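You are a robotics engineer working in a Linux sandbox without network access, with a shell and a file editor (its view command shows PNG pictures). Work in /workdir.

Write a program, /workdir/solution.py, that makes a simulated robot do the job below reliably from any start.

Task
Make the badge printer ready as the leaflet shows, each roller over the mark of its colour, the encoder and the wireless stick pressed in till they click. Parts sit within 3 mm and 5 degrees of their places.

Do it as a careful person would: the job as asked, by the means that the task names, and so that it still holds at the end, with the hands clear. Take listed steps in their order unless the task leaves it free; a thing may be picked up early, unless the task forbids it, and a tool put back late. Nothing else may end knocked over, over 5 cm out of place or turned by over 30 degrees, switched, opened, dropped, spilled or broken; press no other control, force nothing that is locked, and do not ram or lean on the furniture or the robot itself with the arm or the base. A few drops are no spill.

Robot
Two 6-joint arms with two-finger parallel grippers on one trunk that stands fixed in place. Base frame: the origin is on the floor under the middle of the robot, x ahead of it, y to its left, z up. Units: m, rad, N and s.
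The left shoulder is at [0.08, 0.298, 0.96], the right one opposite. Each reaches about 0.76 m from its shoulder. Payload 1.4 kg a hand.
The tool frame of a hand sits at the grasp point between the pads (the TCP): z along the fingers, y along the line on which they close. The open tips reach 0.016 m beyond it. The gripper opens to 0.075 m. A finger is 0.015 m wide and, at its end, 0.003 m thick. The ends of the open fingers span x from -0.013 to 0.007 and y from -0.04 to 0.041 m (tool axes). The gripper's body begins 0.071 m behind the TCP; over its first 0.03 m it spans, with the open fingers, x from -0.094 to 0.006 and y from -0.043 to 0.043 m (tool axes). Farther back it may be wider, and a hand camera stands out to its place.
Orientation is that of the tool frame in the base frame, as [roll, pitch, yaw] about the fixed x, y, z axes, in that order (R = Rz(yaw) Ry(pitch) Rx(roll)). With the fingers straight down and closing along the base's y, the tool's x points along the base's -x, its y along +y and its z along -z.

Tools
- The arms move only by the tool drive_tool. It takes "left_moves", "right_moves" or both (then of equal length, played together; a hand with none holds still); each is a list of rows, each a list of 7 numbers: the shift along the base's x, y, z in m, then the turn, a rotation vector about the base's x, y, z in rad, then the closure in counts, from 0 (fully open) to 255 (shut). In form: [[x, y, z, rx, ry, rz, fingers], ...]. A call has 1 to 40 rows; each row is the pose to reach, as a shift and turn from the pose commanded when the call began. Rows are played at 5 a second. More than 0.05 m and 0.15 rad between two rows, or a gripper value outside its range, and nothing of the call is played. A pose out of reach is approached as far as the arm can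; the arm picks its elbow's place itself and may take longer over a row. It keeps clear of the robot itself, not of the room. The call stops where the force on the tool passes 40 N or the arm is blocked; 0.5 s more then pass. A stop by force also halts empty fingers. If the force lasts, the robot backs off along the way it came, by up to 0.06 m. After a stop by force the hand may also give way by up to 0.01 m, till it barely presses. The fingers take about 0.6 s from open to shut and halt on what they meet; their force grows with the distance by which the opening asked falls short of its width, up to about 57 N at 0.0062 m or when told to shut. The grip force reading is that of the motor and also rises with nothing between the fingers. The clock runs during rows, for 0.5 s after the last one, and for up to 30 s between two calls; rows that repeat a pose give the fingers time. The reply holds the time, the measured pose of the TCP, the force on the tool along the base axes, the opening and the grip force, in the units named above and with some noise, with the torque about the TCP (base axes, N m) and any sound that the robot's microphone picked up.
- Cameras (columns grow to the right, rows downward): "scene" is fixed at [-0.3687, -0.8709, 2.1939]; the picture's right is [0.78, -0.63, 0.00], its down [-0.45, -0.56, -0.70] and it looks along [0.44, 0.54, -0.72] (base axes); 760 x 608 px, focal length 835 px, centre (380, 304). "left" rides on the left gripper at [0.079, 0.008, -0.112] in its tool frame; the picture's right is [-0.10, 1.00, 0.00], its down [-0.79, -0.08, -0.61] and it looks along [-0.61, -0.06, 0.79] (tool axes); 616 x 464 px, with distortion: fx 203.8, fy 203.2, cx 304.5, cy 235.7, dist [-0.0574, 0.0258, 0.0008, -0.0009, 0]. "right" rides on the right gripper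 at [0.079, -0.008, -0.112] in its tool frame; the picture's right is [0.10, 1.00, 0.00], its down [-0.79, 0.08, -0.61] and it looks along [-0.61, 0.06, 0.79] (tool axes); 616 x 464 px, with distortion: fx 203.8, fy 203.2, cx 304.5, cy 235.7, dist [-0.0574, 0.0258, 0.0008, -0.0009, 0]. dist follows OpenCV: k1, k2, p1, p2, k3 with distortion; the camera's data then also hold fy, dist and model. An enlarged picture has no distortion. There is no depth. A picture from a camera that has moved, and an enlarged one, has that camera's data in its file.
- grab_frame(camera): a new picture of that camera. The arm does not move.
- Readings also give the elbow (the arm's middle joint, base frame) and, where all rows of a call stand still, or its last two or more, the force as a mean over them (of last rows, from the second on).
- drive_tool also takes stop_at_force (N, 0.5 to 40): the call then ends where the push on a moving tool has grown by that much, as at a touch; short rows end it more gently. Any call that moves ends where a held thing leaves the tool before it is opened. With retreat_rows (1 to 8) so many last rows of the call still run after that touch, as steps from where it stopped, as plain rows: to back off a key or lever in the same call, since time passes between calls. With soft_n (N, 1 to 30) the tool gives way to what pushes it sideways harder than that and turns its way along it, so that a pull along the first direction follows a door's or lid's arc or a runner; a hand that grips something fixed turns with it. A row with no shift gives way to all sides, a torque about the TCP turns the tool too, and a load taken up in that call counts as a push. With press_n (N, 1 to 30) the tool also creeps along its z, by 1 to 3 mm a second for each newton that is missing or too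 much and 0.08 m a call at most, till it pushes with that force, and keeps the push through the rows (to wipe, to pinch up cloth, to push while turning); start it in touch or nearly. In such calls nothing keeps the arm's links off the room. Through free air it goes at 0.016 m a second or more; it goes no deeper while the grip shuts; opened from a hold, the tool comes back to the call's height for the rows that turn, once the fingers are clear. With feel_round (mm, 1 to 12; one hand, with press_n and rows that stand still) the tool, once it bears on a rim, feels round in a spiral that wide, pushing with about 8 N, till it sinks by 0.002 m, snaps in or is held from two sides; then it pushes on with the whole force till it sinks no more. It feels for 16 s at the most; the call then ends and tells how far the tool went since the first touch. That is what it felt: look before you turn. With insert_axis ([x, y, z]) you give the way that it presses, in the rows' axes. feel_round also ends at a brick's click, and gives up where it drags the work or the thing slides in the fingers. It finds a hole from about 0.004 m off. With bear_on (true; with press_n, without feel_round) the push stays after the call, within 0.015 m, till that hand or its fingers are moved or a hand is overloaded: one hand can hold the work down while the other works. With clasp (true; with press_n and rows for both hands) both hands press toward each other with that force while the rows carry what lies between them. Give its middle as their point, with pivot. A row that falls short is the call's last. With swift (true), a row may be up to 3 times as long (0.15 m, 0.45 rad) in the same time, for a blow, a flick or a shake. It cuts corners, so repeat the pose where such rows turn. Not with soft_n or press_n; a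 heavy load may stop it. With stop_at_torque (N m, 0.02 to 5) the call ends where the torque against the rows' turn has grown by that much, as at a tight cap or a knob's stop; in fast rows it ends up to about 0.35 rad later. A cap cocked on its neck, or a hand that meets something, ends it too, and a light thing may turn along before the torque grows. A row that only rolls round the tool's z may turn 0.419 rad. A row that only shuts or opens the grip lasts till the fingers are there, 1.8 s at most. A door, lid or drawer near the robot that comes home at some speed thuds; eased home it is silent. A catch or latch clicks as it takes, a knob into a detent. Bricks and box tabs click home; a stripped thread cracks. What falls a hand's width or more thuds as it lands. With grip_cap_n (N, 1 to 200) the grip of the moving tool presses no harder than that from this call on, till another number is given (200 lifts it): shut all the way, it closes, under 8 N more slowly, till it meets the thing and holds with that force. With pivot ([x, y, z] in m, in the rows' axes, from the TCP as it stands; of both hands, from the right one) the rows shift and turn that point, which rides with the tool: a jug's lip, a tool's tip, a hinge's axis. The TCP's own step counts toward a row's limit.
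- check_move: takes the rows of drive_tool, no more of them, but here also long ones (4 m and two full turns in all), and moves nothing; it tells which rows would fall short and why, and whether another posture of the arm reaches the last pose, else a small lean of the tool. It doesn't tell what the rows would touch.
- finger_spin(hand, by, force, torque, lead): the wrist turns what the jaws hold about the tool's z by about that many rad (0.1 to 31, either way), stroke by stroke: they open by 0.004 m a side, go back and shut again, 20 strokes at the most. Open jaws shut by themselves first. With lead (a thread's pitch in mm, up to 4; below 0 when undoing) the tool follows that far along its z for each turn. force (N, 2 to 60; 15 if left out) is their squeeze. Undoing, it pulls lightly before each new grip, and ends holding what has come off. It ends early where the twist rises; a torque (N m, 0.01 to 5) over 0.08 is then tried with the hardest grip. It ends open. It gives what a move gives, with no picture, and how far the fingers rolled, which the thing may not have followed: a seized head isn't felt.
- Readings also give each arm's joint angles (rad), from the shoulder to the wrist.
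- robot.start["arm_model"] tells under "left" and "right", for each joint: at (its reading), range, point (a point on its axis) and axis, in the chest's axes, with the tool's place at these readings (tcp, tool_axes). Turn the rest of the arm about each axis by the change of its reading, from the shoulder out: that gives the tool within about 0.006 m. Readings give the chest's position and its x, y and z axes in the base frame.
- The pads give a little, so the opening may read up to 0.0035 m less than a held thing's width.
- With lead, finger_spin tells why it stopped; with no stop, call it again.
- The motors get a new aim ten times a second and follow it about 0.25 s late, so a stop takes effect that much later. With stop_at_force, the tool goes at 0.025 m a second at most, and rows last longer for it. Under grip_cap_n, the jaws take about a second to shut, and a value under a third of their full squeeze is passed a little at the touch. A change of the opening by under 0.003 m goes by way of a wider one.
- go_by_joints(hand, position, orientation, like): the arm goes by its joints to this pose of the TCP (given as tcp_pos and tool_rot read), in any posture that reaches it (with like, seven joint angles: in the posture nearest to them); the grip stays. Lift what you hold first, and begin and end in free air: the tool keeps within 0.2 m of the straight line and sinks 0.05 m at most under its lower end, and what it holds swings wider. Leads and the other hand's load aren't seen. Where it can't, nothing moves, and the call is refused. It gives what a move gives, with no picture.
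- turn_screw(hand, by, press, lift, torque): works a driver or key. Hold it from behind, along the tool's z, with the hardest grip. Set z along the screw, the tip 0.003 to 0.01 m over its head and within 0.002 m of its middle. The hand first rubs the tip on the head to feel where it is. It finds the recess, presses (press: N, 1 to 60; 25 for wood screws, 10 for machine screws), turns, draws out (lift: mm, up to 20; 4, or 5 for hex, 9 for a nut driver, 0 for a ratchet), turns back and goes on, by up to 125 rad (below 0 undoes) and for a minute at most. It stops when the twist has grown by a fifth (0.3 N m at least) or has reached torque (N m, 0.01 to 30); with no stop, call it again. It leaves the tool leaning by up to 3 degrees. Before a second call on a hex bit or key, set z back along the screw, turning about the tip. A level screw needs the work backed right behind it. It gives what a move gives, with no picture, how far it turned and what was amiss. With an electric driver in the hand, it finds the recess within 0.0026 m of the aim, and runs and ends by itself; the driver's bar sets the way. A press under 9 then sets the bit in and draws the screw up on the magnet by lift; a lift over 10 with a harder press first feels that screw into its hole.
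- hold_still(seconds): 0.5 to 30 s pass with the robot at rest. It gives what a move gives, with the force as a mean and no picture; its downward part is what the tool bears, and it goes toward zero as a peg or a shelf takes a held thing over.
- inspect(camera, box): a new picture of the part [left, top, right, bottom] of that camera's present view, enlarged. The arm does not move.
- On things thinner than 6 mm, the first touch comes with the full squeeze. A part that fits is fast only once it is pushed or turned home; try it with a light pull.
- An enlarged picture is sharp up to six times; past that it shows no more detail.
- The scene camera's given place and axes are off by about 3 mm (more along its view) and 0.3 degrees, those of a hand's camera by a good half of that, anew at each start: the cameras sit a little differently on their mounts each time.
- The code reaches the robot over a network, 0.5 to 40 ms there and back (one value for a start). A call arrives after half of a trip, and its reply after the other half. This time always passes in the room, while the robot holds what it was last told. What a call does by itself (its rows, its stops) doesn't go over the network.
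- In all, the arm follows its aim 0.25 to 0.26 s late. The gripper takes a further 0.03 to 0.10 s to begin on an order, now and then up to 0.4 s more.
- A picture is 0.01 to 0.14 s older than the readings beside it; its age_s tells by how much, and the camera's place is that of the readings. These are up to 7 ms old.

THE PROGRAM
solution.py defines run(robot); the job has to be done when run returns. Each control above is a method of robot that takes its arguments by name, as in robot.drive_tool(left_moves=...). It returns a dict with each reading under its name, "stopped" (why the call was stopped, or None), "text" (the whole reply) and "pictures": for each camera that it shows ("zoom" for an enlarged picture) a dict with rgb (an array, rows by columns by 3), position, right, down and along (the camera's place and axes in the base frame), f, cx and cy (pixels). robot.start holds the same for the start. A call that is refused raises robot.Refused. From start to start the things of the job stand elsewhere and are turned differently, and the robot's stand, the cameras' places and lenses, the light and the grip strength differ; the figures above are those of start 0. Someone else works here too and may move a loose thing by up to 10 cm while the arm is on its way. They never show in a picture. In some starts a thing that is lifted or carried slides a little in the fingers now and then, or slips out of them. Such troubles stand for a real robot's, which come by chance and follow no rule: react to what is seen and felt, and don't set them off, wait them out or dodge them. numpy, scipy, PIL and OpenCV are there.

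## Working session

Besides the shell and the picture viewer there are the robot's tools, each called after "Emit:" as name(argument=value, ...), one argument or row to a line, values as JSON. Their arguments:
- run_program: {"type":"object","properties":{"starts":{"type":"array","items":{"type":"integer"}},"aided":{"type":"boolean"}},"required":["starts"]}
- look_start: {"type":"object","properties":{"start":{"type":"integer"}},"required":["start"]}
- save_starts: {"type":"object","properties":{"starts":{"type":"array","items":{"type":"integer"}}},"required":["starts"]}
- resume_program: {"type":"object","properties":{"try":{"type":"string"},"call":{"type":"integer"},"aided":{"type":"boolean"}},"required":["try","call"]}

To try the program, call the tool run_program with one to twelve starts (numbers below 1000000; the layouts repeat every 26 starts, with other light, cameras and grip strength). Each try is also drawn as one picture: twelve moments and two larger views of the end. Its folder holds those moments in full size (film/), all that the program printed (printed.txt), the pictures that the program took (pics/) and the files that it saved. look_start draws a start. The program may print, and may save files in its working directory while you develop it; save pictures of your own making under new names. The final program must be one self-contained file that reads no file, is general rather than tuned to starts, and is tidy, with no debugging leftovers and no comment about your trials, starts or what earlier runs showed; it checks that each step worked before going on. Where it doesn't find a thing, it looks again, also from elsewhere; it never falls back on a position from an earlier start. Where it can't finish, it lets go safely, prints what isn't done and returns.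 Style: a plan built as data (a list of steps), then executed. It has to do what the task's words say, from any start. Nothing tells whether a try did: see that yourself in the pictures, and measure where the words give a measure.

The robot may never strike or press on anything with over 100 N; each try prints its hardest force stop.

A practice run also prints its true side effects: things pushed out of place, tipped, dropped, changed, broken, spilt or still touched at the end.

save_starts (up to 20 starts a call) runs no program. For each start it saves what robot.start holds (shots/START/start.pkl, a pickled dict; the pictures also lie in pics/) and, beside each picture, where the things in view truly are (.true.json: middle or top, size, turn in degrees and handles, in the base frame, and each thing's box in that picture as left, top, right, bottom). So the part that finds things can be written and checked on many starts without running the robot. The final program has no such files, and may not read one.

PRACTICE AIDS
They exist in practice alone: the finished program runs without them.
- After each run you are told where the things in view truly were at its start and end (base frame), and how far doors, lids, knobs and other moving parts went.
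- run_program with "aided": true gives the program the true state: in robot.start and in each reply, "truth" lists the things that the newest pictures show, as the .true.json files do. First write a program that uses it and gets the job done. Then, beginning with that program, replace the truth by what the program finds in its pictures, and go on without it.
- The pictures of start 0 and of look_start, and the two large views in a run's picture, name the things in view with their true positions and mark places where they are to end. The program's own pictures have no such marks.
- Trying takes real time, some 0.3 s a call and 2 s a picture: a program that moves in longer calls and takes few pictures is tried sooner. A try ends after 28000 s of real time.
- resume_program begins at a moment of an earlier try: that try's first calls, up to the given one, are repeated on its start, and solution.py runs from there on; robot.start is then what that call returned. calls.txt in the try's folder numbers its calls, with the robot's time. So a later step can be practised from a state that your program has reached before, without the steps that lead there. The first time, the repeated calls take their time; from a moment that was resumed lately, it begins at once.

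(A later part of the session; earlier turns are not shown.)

```bash
cd /workdir/dev; cat src/e_motion.py
```

```text
# ---------------------------------------------------------------- what is known, and how well

JITTER = spread(0.15, 0.08)


class Belief:
    """The doubts about the arms' errors and about the things' poses, as one covariance."""

    def __init__(self):
        self.covariance, self.slots = np.zeros((0, 0)), {}

    def renew(self, member, covariance):
        """Gives a member a doubt of its own, unrelated to the others."""
        if member not in self.slots:
            size = len(self.covariance)
            self.slots[member] = np.arange(size, size + len(covariance))
            self.covariance = np.pad(self.covariance, (0, len(covariance)))
        self.fade(member, 0.0, covariance)

    def fade(self, member, keep, covariance):
        """Keeps a share of a member's last unknowns, and adds new doubt to them."""
        slots = self.slots[member][-len(covariance):]
        self.covariance[slots] *= np.reshape(keep, (-1, 1))
        self.covariance[:, slots] *= keep
        self.covariance[np.ix_(slots, slots)] += covariance

    def tie(self, thing, carrier):
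        """Adds to a thing's doubt that of the thing which carries it."""
        mixing = np.eye(len(self.covariance))
        mixing[np.ix_(self.slots[thing], self.slots[carrier])] = adjoint(inv(thing.pose) @ carrier.pose)
        self.covariance = mixing @ self.covariance @ mixing.T

    def effects(self, arm, pose, thing=None):
        """How the unknowns move a pose, or the thing at it, in its own axes, as an arm's camera sees it."""
        rows = np.zeros((6, len(self.covariance)))
        rows[:, self.slots[arm]] = -adjoint(inv(pose)) @ arm.effects()
        if thing:
            rows[:, self.slots[thing]] = np.eye(6)
        return rows

    def doubt(self, arm, pose, thing=None):
        rows = self.effects(arm, pose, thing)
        return rows @ self.covariance @ rows.T + JITTER

    def learn(self, arm, thing, fit):
        """Takes in a fit that began from the present pose and doubt of a thing."""
        doubt = self.doubt(arm, thing.pose, thing)
        gain = self.covariance @ self.effects(arm, thing.pose, thing).T @ inv(doubt)
        self.covariance -= gain @ (doubt - inv(inv(doubt) + fit.information)) @ gain.T
        self.covariance = (self.covariance + self.covariance.T) / 2
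        seen, noise = inv(arm.tool) @ fit.pose, JITTER @ inv(doubt) @ offset(thing.pose, fit.pose)
        for rest in (0, noise):
            step = gain @ (offset(thing.pose, arm.tool @ seen) - rest)
            for member, slots in self.slots.items():
                member.correct(step[slots])


# ---------------------------------------------------------------- moving an arm

# Each joint sticks until its aim leads by some angle, and its link has some play against its motor.
STICKING = np.array([0.48, 1.55, 0.95, 0.75, 0.85, 0.9]) * DEG
PLAY = np.array([0.13, 0.06, 0.06, 0.07, 0.12, 0.08]) * DEG
SCATTER = np.array([0.1, 0.2, 0.22, 0.16, 0.14, 0.16]) * DEG
LEAST_STEP = 0.1 * DEG
STIFFNESS = np.array([80.0, 80, 80, 11, 11, 11])
FOLDED = np.array([50, 0, 100, 68, 0, 0]) * DEG
LEFT_OVER = spread(0.9, 0.22)
GRIP_FORCE = 30
LIFT = 0.035


def directions(steps):
    """The way that each joint goes in each step; a run too short to be made counts as standing still."""
    runs = np.cumsum(np.diff(steps >= 0, axis=0, prepend=True), axis=0)
    totals = np.array([np.bincount(run, step)[run] for run, step in zip(runs.T, steps.T)]).T
    return np.sign(totals) * (np.abs(totals) > LEAST_STEP)


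class Trouble(Exception):
    """Something did not come off, but may be tried again."""


class Lost(Trouble):
    """A part is neither in the hand nor where it should be."""


class Stuck(Exception):
    """There is no way to go on."""


class Arm:
    """An arm with its camera. Joint angles are those of the links, short of their constant errors."""

    def __init__(self, robot, name, belief):
        self.robot, self.name, self.side, self.belief = robot, name, SIDES[name], belief
        self.shoulder = frame(SHOULDER * (1, self.side, 1))
        self.aim = self.reading(robot.start)
        self.motors = postures(self.side, self.aim)
        self.lens, self.grey = robot.start["pictures"][name], None
        self.mount = inv(self.aim) @ camera_pose(self.lens)
        self.sticking, self.sag = STICKING.copy(), np.zeros(6)
        self.gap = self.opening = self.grip = FULL_GAP
        self.held = self.hold = self.hold_doubt = self.lack = None
        self.heard, self.angles, self.adrift = "", robot.start[name + "_joint angles"], False
        # Six errors each: the shoulder's pose, the joints' zeros, what is left at the tool, the links' play.
        self.errors = np.zeros(24)
        belief.renew(self, np.diag(np.r_[np.diag(spread(4, 0.5)), np.full(6, 2 * DEG) ** 2, np.diag(LEFT_OVER), PLAY ** 2]))
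        self.correct(0)

    def call(self, control, **arguments):
        try:
            return getattr(self.robot, control)(**arguments)
        except self.robot.Refused as refusal:
            raise Trouble(f"{control} was refused: {refusal}") from refusal

    def reading(self, reply):
        return frame(reply[self.name + "_tcp_pos"], from_angles(reply[self.name + "_tool_rot"]))

    def correct(self, step):
        self.errors += step
        self.root = self.shoulder @ nudge(self.errors[:6]) @ inv(self.shoulder)
        self.joints = self.motors + self.errors[18:]
        self.tool = self.frames(self.joints)[-1]
        if self.held:
            self.held.pose = self.tool @ self.hold

    def frames(self, joints):
        frames = [self.root @ pose for pose in links(self.side, joints + self.errors[6:12])]
        return frames[:6] + [frames[6] @ nudge(self.errors[12:18])]

    def joints_for(self, tools):
        return postures(self.side, inv(self.root) @ tools @ inv(nudge(self.errors[12:18]))) - self.errors[6:12]

    def effects(self):
        frames = self.frames(self.joints)
        return np.c_[adjoint(self.shoulder), twists(frames), adjoint(frames[-1]), twists(frames)]

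    def take_in(self, reply, brisk=False):
        """Follows the readings. The further the arm has gone, the less is known about its small errors."""
        motors = postures(self.side, self.reading(reply))
        keep = np.repeat([np.exp(-norm(motors - self.motors) / (60 * DEG)), 0.0 if brisk else 0.65], 6)
        self.errors[12:] *= keep
        self.belief.fade(self, keep, np.diag((1 - keep ** 2) * np.r_[np.diag(LEFT_OVER), PLAY ** 2]))
        self.motors, self.gap = motors, max(reply[self.name + "_finger_gap"], 0.0)
        self.heard, self.angles = self.heard + reply["text"], reply[self.name + "_joint angles"]
        self.correct(0)

    # -- seeing

    def body(self):
        return [(fingers(round(self.gap / MM)), self.tool), (HAND_BODY, self.tool)]

    def picture(self, box):
        picture = self.call("inspect", camera=self.name, box=[int(v) for v in box])["pictures"]["zoom"]
        return View(picture, self.tool @ self.mount, self.grey)

    def picture_of(self, points, margin=12):
        """An enlarged picture that holds some points."""
        local = carry(inv(self.tool @ self.mount), points)
        slopes = local[:, :2] / np.maximum(local[:, 2:], 0.03)
        pixels = slopes * self.lens["f"] + (self.lens["cx"], self.lens["cy"])
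        size = np.array(self.lens["rgb"].shape[1::-1])
        low, high = np.clip([pixels.min(0) - margin, pixels.max(0) + margin], 0.1 * size, 0.9 * size)
        half = max(np.max((high - low) / size), 0.18) * size / 2
        middle = np.clip((low + high) / 2, half, size - half)
        return self.picture([*(middle - half), *(middle + half)])

    def find_fingers(self):
        """Finds out how the camera sits on the hand."""
        shape = fingers(round(self.gap / MM))
        view = self.picture_of(carry(self.tool, shape.corners[shape.corners[:, 2] > -0.02]), 25)
        fit = align([view], shape, self.tool, 2 * spread(1.7, 0.05), [(HAND_BODY, self.tool)])
        if fit.quality > 0.25:
            self.mount = inv(fit.pose) @ self.tool @ self.mount

    # -- keeping clear

    def room(self, joints, gap, obstacles, load=None, least=0.0):
        """For some postures, the share of their wanted room that the hand, its load and the forearm have."""
        frames, balls = self.frames(joints), hand_balls(round(gap / MM))
        if load is not None:
            balls = np.r_[balls, np.c_[load, np.zeros((len(load), 2))]]
        forearm = np.array([(0, 0, FOREARM * share, 0.036, 0.015) for share in (0.4, 0.6, 0.8, 1)])
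        points = np.concatenate([carry_each(frames[6], balls[:, :3]), carry_each(frames[2], forearm[:, :3])], -2)
        balls = np.r_[balls, forearm]
        return room(points, balls[:, 3], np.maximum(balls[:, 4], least), obstacles)

    def line(self, start, end):
        """Postures along a straight line of the tool."""
        way = np.r_[end[:3, 3] - start[:3, 3], unturn(end[:3, :3] @ start[:3, :3].T)]
        shares = np.linspace(0, 1, int(norm(way[:3]) / 0.005) + 2)
        tools = np.array([frame(start[:3, 3] + s * way[:3], turn(s * way[3:]) @ start[:3, :3]) for s in shares])
        return np.clip(self.joints_for(tools), JOINT_LOW + 2.5 * DEG, JOINT_HIGH - 2.5 * DEG)

    def travel(self, goal, obstacles):
        """Goes up, across and down to a pose of the tool, no higher than it takes to keep clear."""
        if self.adrift:
            self.find_aim()
        load = carry(self.hold, self.held.outline) if self.held else None
        gap = max(self.gap, self.opening)
        points = np.r_[hand_balls(round(gap / MM))[:, :3], np.zeros((0, 3)) if load is None else load]
        routes = []
        for level, fold in [(z, 0) for z in np.arange(0.77, 0.94, 0.02)] + [(z, f) for f in (0.3, 0.6, 1) for z in (0.86, 0.92)]:
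            up, down = (self.line(pose, shifted(pose, UP * max(level - carry(pose, points)[:, 2].min(), 0)))
                        for pose in (self.tool, goal))
            stops = np.array([up[-1], up[-1], down[-1], down[-1]])
            stops[1:3, 1:5] += fold * (FOLDED[1:5] - stops[1:3, 1:5])
            across = np.concatenate([np.linspace(a, b, int(norm(b - a) / 0.04) + 2) for a, b in zip(stops, stops[1:])])
            routes.append((self.room(across, gap, obstacles, load, 0.025).min(), np.r_[up, across, down[::-1]]))
            if routes[-1][0] >= 1:
                break
        share, route = max(routes, key=lambda option: option[0])
        if share < 0.1:
            raise Trouble("there is no free way")
        self.follow(route, 0.028)
        self.adapt()

    def fold(self, obstacles):
        folded = FOLDED * (self.side, 1, 1, 1, 1, 1)
        if norm(self.joints - folded) > 0.1:
            self.travel(self.frames(folded)[-1], obstacles)

    # -- driving

    def go_to(self, pose):
        """Goes through free air to a pose as the readings give it."""
        self.call("go_by_joints", hand=self.name, position=pose[:3, 3].tolist(), orientation=to_angles(pose),
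                  like=list(self.angles))
        self.aim, self.adrift = pose, False
        self.take_in(self.call("hold_still", seconds=0.8), brisk=True)

    def find_aim(self):
        """A stop leaves the motors' aim unknown; this sets it anew, a little higher up."""
        self.follow(self.line(self.tool, shifted(self.tool, UP * LIFT)), 0.008)
        with suppress(Trouble):
            self.go_to(self.aim)

    def drive(self, aims, brisk=False, **options):
        """Plays aims for the motors, in as many rows and calls as that takes."""
        poses = [self.aim]
        for pose in links(self.side, np.array(aims))[-1]:
            start, way = poses[-1], offset(poses[-1], pose)
            count = int(max(norm(way[:3]) / 0.045, norm(way[3:]) / 0.12)) + 1
            poses += [start @ nudge(way * k / count) for k in range(1, count)] + [pose]
        closure = int(round(255 * (1 - self.opening / FULL_GAP)))
        poses = poses[1:]
        while poses:
            rows = np.array([[*(pose[:3, 3] - self.aim[:3, 3]), *unturn(pose[:3, :3] @ self.aim[:3, :3].T)] for pose in poses[:40]])
            rows = rows[np.maximum.accumulate(norm(rows[:, 3:], axis=1)) < 2.0]
            reply = self.call("drive_tool", **{self.name + "_moves": [row + [closure] for row in rows.tolist()]}, **options)
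            self.aim, poses = poses[len(rows) - 1], poses[len(rows):]
            if reply["stopped"]:
                self.aim, self.adrift, poses, brisk = self.reading(reply), True, [], True
            self.take_in(reply, brisk)
        if self.held and (self.gap < 0.5 * self.grip or "left the tool" in reply["text"]):
            raise Lost("it slipped out of the fingers")
        if reply["stopped"]:
            raise Trouble(reply["stopped"])

    def bearing(self, joints, force):
        """The lead of the aim with which the hand's load, or else its pads, can push with some force."""
        frames = self.frames(joints)
        point = carry(frames[-1] @ self.hold, self.held.shape.middle) if self.held else carry(frames[-1], PAD)
        return twists(frames).T @ np.r_[force, np.cross(point, force)] / STIFFNESS

    def follow(self, route, pace, push=None, urge=0.0):
        """Goes along postures at some metres a row, leading each joint by its friction, and relaxes there.

        Tells by how much each joint fell short."""
        places = links(self.side, route)[-1][:, :3, 3]
        lengths = np.maximum(norm(np.diff(places, axis=0), axis=1), 0.25 * norm(np.diff(route, axis=0), axis=1))
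        marks = np.r_[0, np.cumsum(lengths + 1e-9)]
        count = int(marks[-1] / pace + 2 + 2 * (marks[-1] > 2 * pace))
        speeds = np.minimum(np.minimum(np.arange(1, count + 1) / 2, np.arange(count, 0, -1) ** 1.5 / 6), 1)
        path = np.array([np.interp(np.cumsum(speeds) / speeds.sum() * marks[-1], marks, joint) for joint in route.T]).T
        ways = directions(np.diff(path, axis=0, prepend=[self.joints]))
        motors, aims = self.motors, []
        for joints, way in zip(path, ways):
            motors = np.where(way, joints - self.errors[18:], motors)
            reach = norm((links(self.side, joints)[-1] - self.shoulder)[:2, 3])
            rest = motors + self.sag - (0, 0.6 * DEG * reach, 0, 0, 0, 0)
            if self.held:
                rest = rest + self.bearing(joints, UP * self.held.weight)
            aims.append(rest + way * (self.sticking * (1, 0.3 + 1.72 * reach, 1, 1, 1, 1) + urge))
        aims += aims[-1:] * 2
        if push is not None:
            aims += [aims[-1] + share * self.bearing(path[-1], push) for share in (0.3, 0.6, 0.85, 1, 1, 1, 0.5)]
        self.drive(aims + [rest], pace > 0.015)
        short = np.clip((motors - self.motors) * ways[-1], -0.6 * DEG, 0.6 * DEG)
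        self.lack = (short + urge * np.abs(ways[-1]), ways[-1], pace < 0.015)
        return short

    def adapt(self):
        """Learns friction and sag from the last move, which met nothing."""
        needed, way, slow = self.lack
        self.sag = np.clip(self.sag + 0.2 * needed * way, -0.6 * DEG, 0.6 * DEG)
        self.sticking = np.clip(self.sticking + 0.15 * needed * slow, 0.6 * STICKING, 1.6 * STICKING)

    def glide(self, goal):
        self.follow(self.line(self.tool, goal), 0.008)
        self.adapt()

    def motions(self, focus):
        """How each joint moves a frame on the tool, in that frame's axes."""
        return adjoint(inv(self.tool @ focus)) @ twists(self.frames(self.joints))

    def settle(self, goal, focus, measure, tries=4):
        """Brings a frame on the tool near a pose, by some measure of the miss, moving as few joints as will do."""
        urge = np.zeros(6)
        for _ in range(tries):
            miss, effects = measure @ offset(self.tool @ focus, goal), measure @ self.motions(focus)
            options = []
            for chosen in product((0, 1), repeat=6):
                used = effects * chosen
                step = np.linalg.solve(used.T @ used + np.eye(6) / (4 * DEG) ** 2, used.T @ miss)
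                if np.all(np.abs(step[np.flatnonzero(chosen)]) > LEAST_STEP):
                    options.append((np.sum((miss - used @ step) ** 2) + np.sum((used * SCATTER) ** 2), step))
            step = min(options, key=lambda option: option[0])[1]
            if norm(miss) < 1 or not step.any():
                break
            urge += 0.35 * self.follow(np.array([self.joints, self.joints + step]), 0.005, urge=urge)
            self.adapt()

    def set_fingers(self, opening):
        self.opening = opening
        self.drive([postures(self.side, self.aim)] * (3 if opening else 7), grip_cap_n=GRIP_FORCE)
```

```bash
cd /workdir/dev; cat src/f_plan.py src/g_find.py
```

```text
# ---------------------------------------------------------------- choosing grasps

HALF_TURN = spin(2, np.pi)
DETOUR, AWKWARD = 2.5, 4.0
PICK_SPARES, PLACE_SPARES = (0.018, 0.012, 0.008), (0.009, 0.005, 0.003)


def awkwardness(arm, tools, lift):
    """The cost of the arm's postures at some poses of the tool, and of lifting it from there."""
    cost = np.maximum(strain(arm.joints_for(tools)), strain(arm.joints_for(frame(UP * lift) @ tools)))
    steep, camera_low = -tools[..., 2, 2], -tools[..., 2, 0]
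    return np.where(steep > 0.25, cost + 1.5 * (1 - steep) + 2 * np.clip(camera_low - 0.5, 0, None), np.inf)


def jaws(tools, skin):
    """Where the fingers of some tools would meet the skin of a part, along their y, and over what height."""
    local = carry_each(inv(tools).astype(np.float32), skin) / MM
    x, y, z = np.moveaxis(local, -1, 0)
    between = (z < FINGER[-1, 0] - 1) & (x < FINGER[-1, 2]) & (x > np.interp(z, FINGER[:, 0], FINGER[:, 1])) & (np.abs(y) < 38)
    faces = np.array([np.where(between, side * y, -99).max(1) for side in (1, -1)])
    return faces * MM


class Grasps:
    """Ways to hold a part: the tool's pose in the part's axes, the width held, that of the faces, and a cost."""

    def __init__(self, rows):
        self.tools, self.widths, self.least_widths, self.costs = (np.array(column) for column in zip(*rows))

    @classmethod
    def of(cls, part, askew):
        """The grasps with the pads flat on a part's faces and, if asked for, those that are slewed or banked."""
        tilts = spin(1, np.arange(-75, 76, 5) * DEG) @ np.diag([-1.0, 1, -1, 1]) @ frame(-PAD)
        rows = []
        for point, axis, width, cost, skews in part.holds:
            squares = frame(point) @ spin(2, np.array([0, np.pi]) + (1 - axis) * np.pi / 2)[:, None]
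            rows += [(tool, width, width, cost) for tool in (squares @ tilts).reshape(-1, 4, 4)]
            skin = askew and skews and part.shape.skin(point, 0.05)
            for slew, bank in skews if askew else ():
                tools = (squares @ spin(2, slew * DEG) @ spin(0, bank * DEG) @ tilts).reshape(-1, 4, 4)
                rows += [(tool @ frame((0, (a - b) / 2, 0)), max(round(a + b, 3), width) + 0.001, width,
                          cost + 0.6 + abs(slew) / 25 + abs(bank) / 10)
                         for tool, a, b in zip(tools, *jaws(tools, skin)) if 0.8 * width < a + b < FULL_GAP - 0.007]
        return cls(rows)


class Station:
    """A pose at which an arm takes or leaves a part, and what each grasp costs there; at a seat, how far the part falls."""

    def __init__(self, arm, part, grasps, pose, obstacles, spares, cost=0.0, drop=None):
        self.arm, self.grasps, self.pose, self.spares, self.drop = arm, grasps, pose, spares, drop
        self.obstacles = obstacles + [(part.shape, pose)] * (spares is PICK_SPARES)
        self.costs = cost + awkwardness(arm, pose @ grasps.tools, LIFT if drop is None else part.guide + 0.012 - drop)
        self.gaps = np.zeros(len(self.costs))

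    def examine(self, chosen):
        """Adds the cost of crowding to some grasps, and settles how wide their fingers open."""
        chosen = chosen[(self.gaps[chosen] == 0) & np.isfinite(self.costs[chosen])]
        for width in set(self.grasps.widths[chosen]):
            some = chosen[self.grasps.widths[chosen] == width]
            gaps = np.minimum(width + np.array(self.spares), FULL_GAP)
            joints = self.arm.joints_for(self.pose @ self.grasps.tools[some])
            shares = np.array([self.arm.room(joints, gap, self.obstacles) for gap in gaps])
            tried = np.where(shares > 0.25, 4 * (1 - shares) ** 2, np.inf) + 0.15 * np.arange(len(gaps))[:, None]
            self.costs[some] += tried.min(0)
            self.gaps[some] = gaps[tried.argmin(0)]


class Move:
    """One carrying of a part between two stations, with the grasp that suits both best."""

    def __init__(self, source, target, bound=np.inf):
        self.source, self.target, self.arm, grasps = source, target, source.arm, source.grasps
        while True:
            costs = grasps.costs + source.costs + target.costs
            order = np.argsort(costs)[:20]
            best, self.cost = order[0], costs[order[0]]
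            if self.cost >= bound:
                self.cost = np.inf
                break
            if source.gaps[best] and target.gaps[best]:
                break
            order = order[costs[order] < bound]
            source.examine(order)
            target.examine(order[np.isfinite(source.costs[order])])
        self.grasp, self.gap = grasps.tools[best], source.gaps[best]
        self.width, self.least_width = grasps.widths[best], grasps.least_widths[best]


def best_move(sources, targets, bound=np.inf):
    best = None
    for source in sources:
        for target in targets:
            if target.arm is source.arm:
                move = Move(source, target, bound)
                if move.cost < bound:
                    best, bound = move, move.cost
    return best


def seat_stations(arms, part, grasps, obstacles):
    """The part at its seat, either way round, or a little above to be let fall into it."""
    return [Station(arm, part, grasps, shifted(part.seat() @ flip, UP * drop), obstacles, PLACE_SPARES, 0.3 * rank, drop)
            for rank, drop in enumerate(part.drops) for arm in arms for flip in (np.eye(4), HALF_TURN)]


def free_spots(part, things, ground):
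    """Poses among some points known to be on the table where a part can be set down."""
    hull = cv2.convexHull(ground.astype(np.float32))
    low, high = part.shape.low, part.shape.high
    places = [(x, y) for x in np.arange(ground[:, 0].min(), ground[:, 0].max(), 0.025)
              for y in np.arange(ground[:, 1].min(), ground[:, 1].max(), 0.025)
              if cv2.pointPolygonTest(hull, (x, y), True) > 0.6 * norm(high[:2])]
    poses = np.array([flat(x, y, TABLE - low[2], yaw) for x, y in places for yaw in np.arange(8) * np.pi / 8])
    outline = np.array([(x, y, low[2] + 0.002) for x in np.linspace(low[0], high[0], 5) for y in np.linspace(low[1], high[1], 9)])
    blocks = [(thing.block, shifted(thing.pose, UP)) for thing in things if thing is not part]
    return poses[room(carry_each(poses, outline) + UP, 0.0, 0.018, blocks) >= 1]


def plan_move(part, arms, things, ground):
    """The best move toward the seat: straight there, or to a spot on the table for a new grasp."""
    obstacles = [(thing.shape, thing.pose) for thing in things if thing is not part]
    best, bound = None, np.inf
    for askew in (False, True):
        grasps = Grasps.of(part, askew)
        sources = [Station(arm, part, grasps, part.pose, obstacles, PICK_SPARES) for arm in arms]
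        seats = seat_stations(arms, part, grasps, obstacles)
        best = best_move(sources, seats, bound) or best
        bound = best.cost if best else np.inf
        if bound > DETOUR + 0.5:
            best = detour(part, grasps, sources, seats, obstacles, free_spots(part, things, ground), bound) or best
        bound = best.cost if best else np.inf
        if bound < AWKWARD:
            break
    return best


def detour(part, grasps, sources, seats, obstacles, spots, bound):
    """The best move to one of some spots from which the part can go on to its seat; its cost is that of both."""
    def hope(stations):
        least = np.full(len(spots), np.inf)
        for arm in dict.fromkeys(station.arm for station in stations):
            own = [station for station in stations if station.arm is arm]
            for station in own:
                station.examine(np.argsort(grasps.costs + station.costs)[:1500])
            costs = grasps.costs + np.min([np.where(station.gaps, station.costs, np.inf) for station in own], 0)
            for k in np.argsort(costs)[:60]:
                if np.isfinite(costs[k]):
                    least = np.minimum(least, costs[k] + awkwardness(arm, spots @ grasps.tools[k], LIFT))
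        return least

    extra = DETOUR + 0.5 * norm(spots[:, :3, 3] - part.pose[:3, 3], axis=1)
    hopes, best = extra + hope(sources) + hope(seats), None
    for n in np.argsort(hopes)[:40]:
        if hopes[n] >= bound:
            break
        there = best_move(sources, [Station(source.arm, part, grasps, spots[n], obstacles, PLACE_SPARES)
                                    for source in sources], bound - extra[n])
        onward = there and best_move([Station(source.arm, part, grasps, spots[n], obstacles, PICK_SPARES)
                                      for source in sources], seats, bound - extra[n] - there.cost)
        if onward:
            best = there
            best.cost = bound = extra[n] + there.cost + onward.cost
    return best


def plan_release(arm, things, ground, wanted, to_seat):
    """Where an arm can best leave a part as it holds it: at the seat if asked to, or else on the table near a pose."""
    part, grasps = arm.held, Grasps([(inv(arm.hold), arm.gap, arm.gap, 0.0)])
    obstacles = [(thing.shape, thing.pose) for thing in things if thing is not part]

    def best(stations):
        for station in stations:
            station.examine(np.zeros(1, int))
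        return min((station for station in stations if np.isfinite(station.costs[0])), key=lambda s: s.costs[0], default=None)

    station = to_seat and best(seat_stations([arm], part, grasps, obstacles))
    if station:
        return station
    spots = free_spots(part, things, ground)
    spots = np.r_[spots, spots @ HALF_TURN]
    costs = 10 * norm(spots[:, :2, 3] - wanted[:2, 3], axis=1) + norm(spots[:, :2, 0] - wanted[:2, 0], axis=1) * 4
    order = np.argsort(costs + awkwardness(arm, spots @ grasps.tools[0], LIFT))[:150]
    return best([Station(arm, part, grasps, spots[n], obstacles, PLACE_SPARES, costs[n]) for n in order])


# ---------------------------------------------------------------- finding things

CELL, CELLS = 1.5 * MM, 440


def rectangles(view, height, half, paints, covered, count=3):
    """The likeliest poses of a level rectangle of some paints at some height, outside some shapes."""
    colours = cv2.GaussianBlur(view.soft, (0, 0), 0.9)
    tints = tint(colours) - view.grey
    like = np.max([likeness(tints, PAINT_NAMES.index(paint), 0.55) for paint in paints], 0).astype(np.float32)
    for shape, pose in covered:
        pixels, depth = view.project(carry(pose, shape.corners))
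        if np.sum(depth > 0.03) > 2:
            cv2.fillConvexPoly(like, cv2.convexHull(pixels[depth > 0.03].astype(np.int32)), 0)
    like[[0, -1]] = like[:, [0, -1]] = 0
    layers = np.dstack([np.log(colours + 6), like])
    eye, along = view.pose[:3, 3], view.rays(view.size[None] / 2)[0]
    middle = eye + along * (eye[2] - height) / max(-along[2], 0.6)
    lens = np.array([[view.f, 0, view.centre[0]], [0, view.f, view.centre[1]], [0, 0, 1]])
    grid = np.array([[CELL, 0, -CELL * CELLS / 2], [0, CELL, -CELL * CELLS / 2], [0, 0, 0], [0, 0, 1]])
    sides = np.round(np.array(half) / CELL).astype(int)
    slack, found = 3 + 2 * (sides.max() > 22), []
    for yaw in np.linspace(0, np.pi / 2, 9 + sides.max() // 5, endpoint=False):
        plane = flat(*middle[:2], height, yaw) @ grid
        top = cv2.warpPerspective(layers, lens @ (inv(view.pose) @ plane)[:3], (CELLS, CELLS),
                                  flags=cv2.INTER_LINEAR | cv2.WARP_INVERSE_MAP, borderMode=cv2.BORDER_REPLICATE)
        across, down = (cv2.transform(cv2.Sobel(top, -1, *order) ** 2, np.array([[1.0, 1, 1, 0]])) for order in ((1, 0), (0, 1)))
        upright = cv2.dilate(across / (across + 8 * down + 0.12), np.ones((1, slack)))
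        level = cv2.dilate(down / (down + 8 * across + 0.12), np.ones((slack, 1)))
        for quarter, (a, b) in enumerate((sides, sides[::-1])):
            walls, floors = cv2.blur(upright, (1, 2 * b - 1)) + 0.1, cv2.blur(level, (2 * a - 1, 1)) + 0.1
            score = np.roll(walls, a, 1) * np.roll(walls, -a, 1) * np.roll(floors, b, 0) * np.roll(floors, -b, 0)
            score = np.sqrt(score) * cv2.blur(top[..., 3], (2 * a - 1, 2 * b - 1)) ** 2
            for _ in range(count):
                _, best, _, (u, v) = cv2.minMaxLoc(score)
                cv2.circle(score, (u, v), int(min(a, b)), 0, -1)
                found.append((best, flat(*(plane @ (u, v, 1))[:3], yaw + quarter * np.pi / 2)))
    chosen = []
    for score, pose in sorted(found, key=lambda option: -option[0]):
        steps = [offset(other, pose) for _, other in chosen]
        if score > 0.08 and all(norm(step[:2]) > min(half) or abs(np.sin(step[5])) > 0.5 for step in steps):
            chosen.append((score, pose))
            if len(chosen) == count:
                break
    return chosen


def guesses(view, shape, faces, covered):
    """Poses at which a shape may stand on the table in a view, each with its promise from 0 to 1."""
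    lopsided = any(centre[1] for centre, _, _ in faces)
    for centre, half, paints in faces:
        for score, pose in rectangles(view, TABLE - shape.low[2] + centre[2], half, paints, covered):
            for flip in (np.eye(4), HALF_TURN)[:1 + lopsided]:
                yield min(score / 0.55, 1) ** 0.4, pose @ flip @ frame(-centre)


def limits(across, along, height, tilt, yaw):
    return np.array([across * MM, along * MM, height * MM, tilt * DEG, tilt * DEG, yaw * DEG])


def level_doubt(mm, degrees):
    """The doubt about something that stands on the table."""
    return np.diag(limits(mm, mm, 0.3, 0.1, degrees) ** 2)


def clash(thing, pose, other):
    """Whether a thing at some pose would stand where another does."""
    relative = inv(other.pose) @ pose
    return any(shape.gap(carry(step, np.r_[points, points / 2] * (1, 1, 0)) * (1, 1, 0) + (0, 0, shape.middle[2])).min() < -0.004
               for shape, step, points in ((other.block, relative, thing.outline), (thing.block, inv(relative), other.outline)))


DOUBTFUL, FAIR, SURE = 0.33, 0.45, 0.55
UNSEEN, SURPRISE = level_doubt(40, 30), spread(3.5, 0.6)
# The things that are easiest to tell come first, and are then kept out of the search for the others.
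SEARCH_ORDER = ["roller rest", "ribbon cassette", "hood", "stick stand", "card weight", "encoder", "feed roller",
                "cleaning roller", "wireless stick", "hopper lid", "hopper", "card stack", "catcher"]
# Rounds of looking: for the left and the right hand x, y, z, then the angles of hand_rotation in degrees.
# The first two cover the table, the third shows what lies behind the printer.
LOOKOUTS = [
    [(0.49, 0.42, 1.05, 0, 35), (0.49, -0.14, 1.05, 0, 35)],
    [(0.36, 0.42, 1.02, 0, 14), (0.36, -0.14, 1.02, 0, 14)],
    [(0.6, 0.32, 0.99, 0, 28, 90), (0.59, -0.18, 0.99, 0, 30, -90)],
    [(0.52, 0.22, 1.0, -10, 26), (0.48, -0.36, 1.0, -10, 26)],
    [(0.47, 0.56, 1.0, 15, 26), (0.47, -0.02, 1.0, 15, 26)],
    [(0.36, 0.26, 0.98, 0, 14), (0.34, -0.34, 0.98, 0, 14)],
    [(0.33, 0.56, 0.98, 15, 14), (0.33, 0.0, 0.98, 15, 14)],
]
WHOLE, HALVES = [108, 10, 508, 310], ([50, 30, 350, 255], [266, 30, 566, 255])


class Bench:
    """The arms, the things on the table, and all that has to do with seeing them."""

    def __init__(self, robot):
        self.belief = Belief()
        self.arms = [Arm(robot, name, self.belief) for name in SIDES]
        self.printer, self.leaflet = make_printer(), make_leaflet()
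        self.parts = {part.name: part for part in make_parts(self.printer)}
        self.holders = make_holders(self.parts)
        self.stock = [self.printer, self.leaflet, *self.holders, *self.parts.values()]
        self.fitted, self.ground = self.printer.load, None

    def things(self, but=None):
        return [thing for thing in self.stock if thing.pose is not None and thing is not but]

    def scene(self, *but):
        return [(thing.shape, thing.pose) for thing in self.things() if thing not in but]

    def blocks(self, but=None):
        return [(thing.shape if thing is self.leaflet else thing.block, thing.pose) for thing in self.things(but)]

    def holder_of(self, part):
        return next((holder for holder in self.holders if part in holder.load), None)

    def loose(self):
        """The things that stand on the table by themselves, in the order of the search."""
        return sorted((thing for thing in self.stock[2:] if thing not in self.fitted and not self.holder_of(thing)),
                      key=lambda thing: SEARCH_ORDER.index(thing.name))

    def put(self, thing, pose, doubt, carrier=None):
        thing.pose = pose
        self.belief.renew(thing, doubt)
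        if carrier:
            self.belief.tie(thing, carrier)

    def forget(self, thing):
        for each in (thing, *thing.load):
            each.pose, each.merit = None, 0.0

    def observe(self, arm, view, thing, widely=True):
        """Takes in what a picture from an arm's present pose tells about a thing; gives the merit of that."""
        view.pose = arm.tool @ arm.mount
        shape, others = thing.loaded()[0], self.scene(thing, *thing.load) + arm.body()
        doubt = self.belief.doubt(arm, thing.pose, thing)
        fit = align([view], shape, thing.pose, doubt, others)
        if widely and 0 < fit.quality < 0.55:
            to_thing = adjoint(inv(thing.pose) @ arm.tool)
            wider = align([view], shape, thing.pose, doubt + to_thing @ SURPRISE @ to_thing.T, others)
            if wider.quality > max(fit.quality + 0.1, 0.35) and wider.count > 6:
                self.belief.fade(arm, 1.0, np.pad(SURPRISE, (0, 6)))
                fit = wider
        if fit.quality < 0.3 or fit.count < 6:
            return 0.0
        self.belief.learn(arm, thing, fit)
        return fit.merit

    def sightings(self, arm, view, thing):
        """The places in a view where a thing may be, each as merit, guess and fit."""
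        view.pose = arm.tool @ arm.mount
        shape, faces = thing.loaded()
        sure = [(other.shape, other.pose) for other in self.things(thing)
                if (self.holder_of(other) or other).merit >= SURE and other not in thing.load]
        for promise, guess in guesses(view, shape, faces, sure + arm.body()[:1]):
            ray, rough = unit(carry(inv(guess), view.pose[:3, 3])), np.diag([0, 0, 0, 0, 0, (4 * DEG) ** -2])
            rough[:3, :3] = (np.eye(3) - np.outer(ray, ray)) / (4 * MM) ** 2
            fit = align([view], shape, guess, inv(inv(self.belief.doubt(arm, guess) + UNSEEN) + rough), sure + arm.body())
            yield promise * fit.merit, guess, fit

    def search(self, views, thing, least):
        """Takes the best sighting of a thing, if that is better than the last and than any other at its place."""
        options = [(*sighting, arm, view) for arm, view in views for sighting in self.sightings(arm, view, thing)]
        for merit, guess, fit, arm, view in sorted(options, key=lambda option: -option[0]):
            rivals = [other for other in [self.printer] + self.loose()
                      if other is not thing and other.pose is not None and clash(thing, fit.pose, other)]
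            if merit > max([least, thing.merit] + [other.merit + (other is self.printer) for other in rivals]):
                for other in rivals:
                    self.forget(other)
                self.put(thing, guess, UNSEEN)
                self.belief.learn(arm, thing, fit)
                for part, place in thing.load.items():
                    self.put(part, thing.pose @ place, level_doubt(1, 1), thing)
                thing.merit = max([merit] + [self.observe(*other, thing) for other in views if other[1] is not view])
                return

    def search_leaflet(self, views):
        """Tries the leaflet at places behind the printer."""
        for arm, view in views:
            view.pose = arm.tool @ arm.mount
        others = self.scene(self.leaflet) + [piece for arm in self.arms for piece in arm.body()]
        fit = max((align([view for _, view in views], self.leaflet.shape, self.printer.pose @ flat(x, y, 0, yaw * DEG),
                         level_doubt(20, 4) + spread(1, 0.3), others)
                   for x, y, yaw in product((0.19, 0.24, 0.29), (-0.1, -0.05, 0, 0.05, 0.1), (-7, 7))),
                  key=lambda fit: fit.quality * fit.count)
        merit = fit.quality * fit.count / (fit.count + 15)
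        if merit > self.leaflet.merit:
            self.put(self.leaflet, fit.pose, level_doubt(1, 0.1), self.printer)
            self.leaflet.merit = merit

    def study(self, views):
        """Looks in pictures from the arms' present poses for what is known, and then for all that is not sure."""
        for thing in [self.printer] + self.loose():
            if thing.pose is not None:
                thing.merit = max(thing.merit, *[self.observe(arm, view, thing) for arm, view in views])
        if self.printer.merit < SURE:
            self.search(views, self.printer, FAIR)
        if self.printer.pose is None:
            return
        self.printer.merit = 1.0
        if self.leaflet.merit < FAIR:
            self.search_leaflet(views)
        for least in (SURE, DOUBTFUL):
            for thing in self.loose():
                if thing.merit < SURE:
                    self.search(views, thing, least)

    def look_round(self, lookouts):
        goals = {arm: frame(row[:3], hand_rotation(*np.radians(row[3:]))) for arm, row in zip(self.arms, lookouts)}
        for arm in sorted(self.arms, key=lambda arm: arm.side * (arm.tool[1, 3] - goals[arm][1, 3])):
            if arm.grey is None:
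                arm.go_to(goals[arm])
                arm.grey = arm.picture(WHOLE).grey
                arm.find_fingers()
                arm.set_fingers(0)
            else:
                arm.opening = 0
                arm.travel(goals[arm], self.blocks())
        self.study([(arm, arm.picture(half)) for arm in self.arms for half in HALVES])

    def survey(self):
        """Looks from one place after another until all that is needed has been found."""
        for thing in self.loose():
            thing.merit = min(thing.merit, FAIR)
        for count, lookouts in enumerate(LOOKOUTS + LOOKOUTS[:2]):
            self.look_round(lookouts)
            needed = [self.printer] + [thing for thing in self.loose() if thing.load or thing not in self.holders]
            if count and all(thing.merit >= FAIR for thing in needed):
                break
        missing = [thing.name for thing in needed if thing.pose is None]
        if missing:
            raise Stuck("not found: " + ", ".join(missing))
        if self.ground is None:
            self.ground = np.concatenate([carry(thing.pose, thing.block.corners)[:, :2] for thing in self.things()])
```

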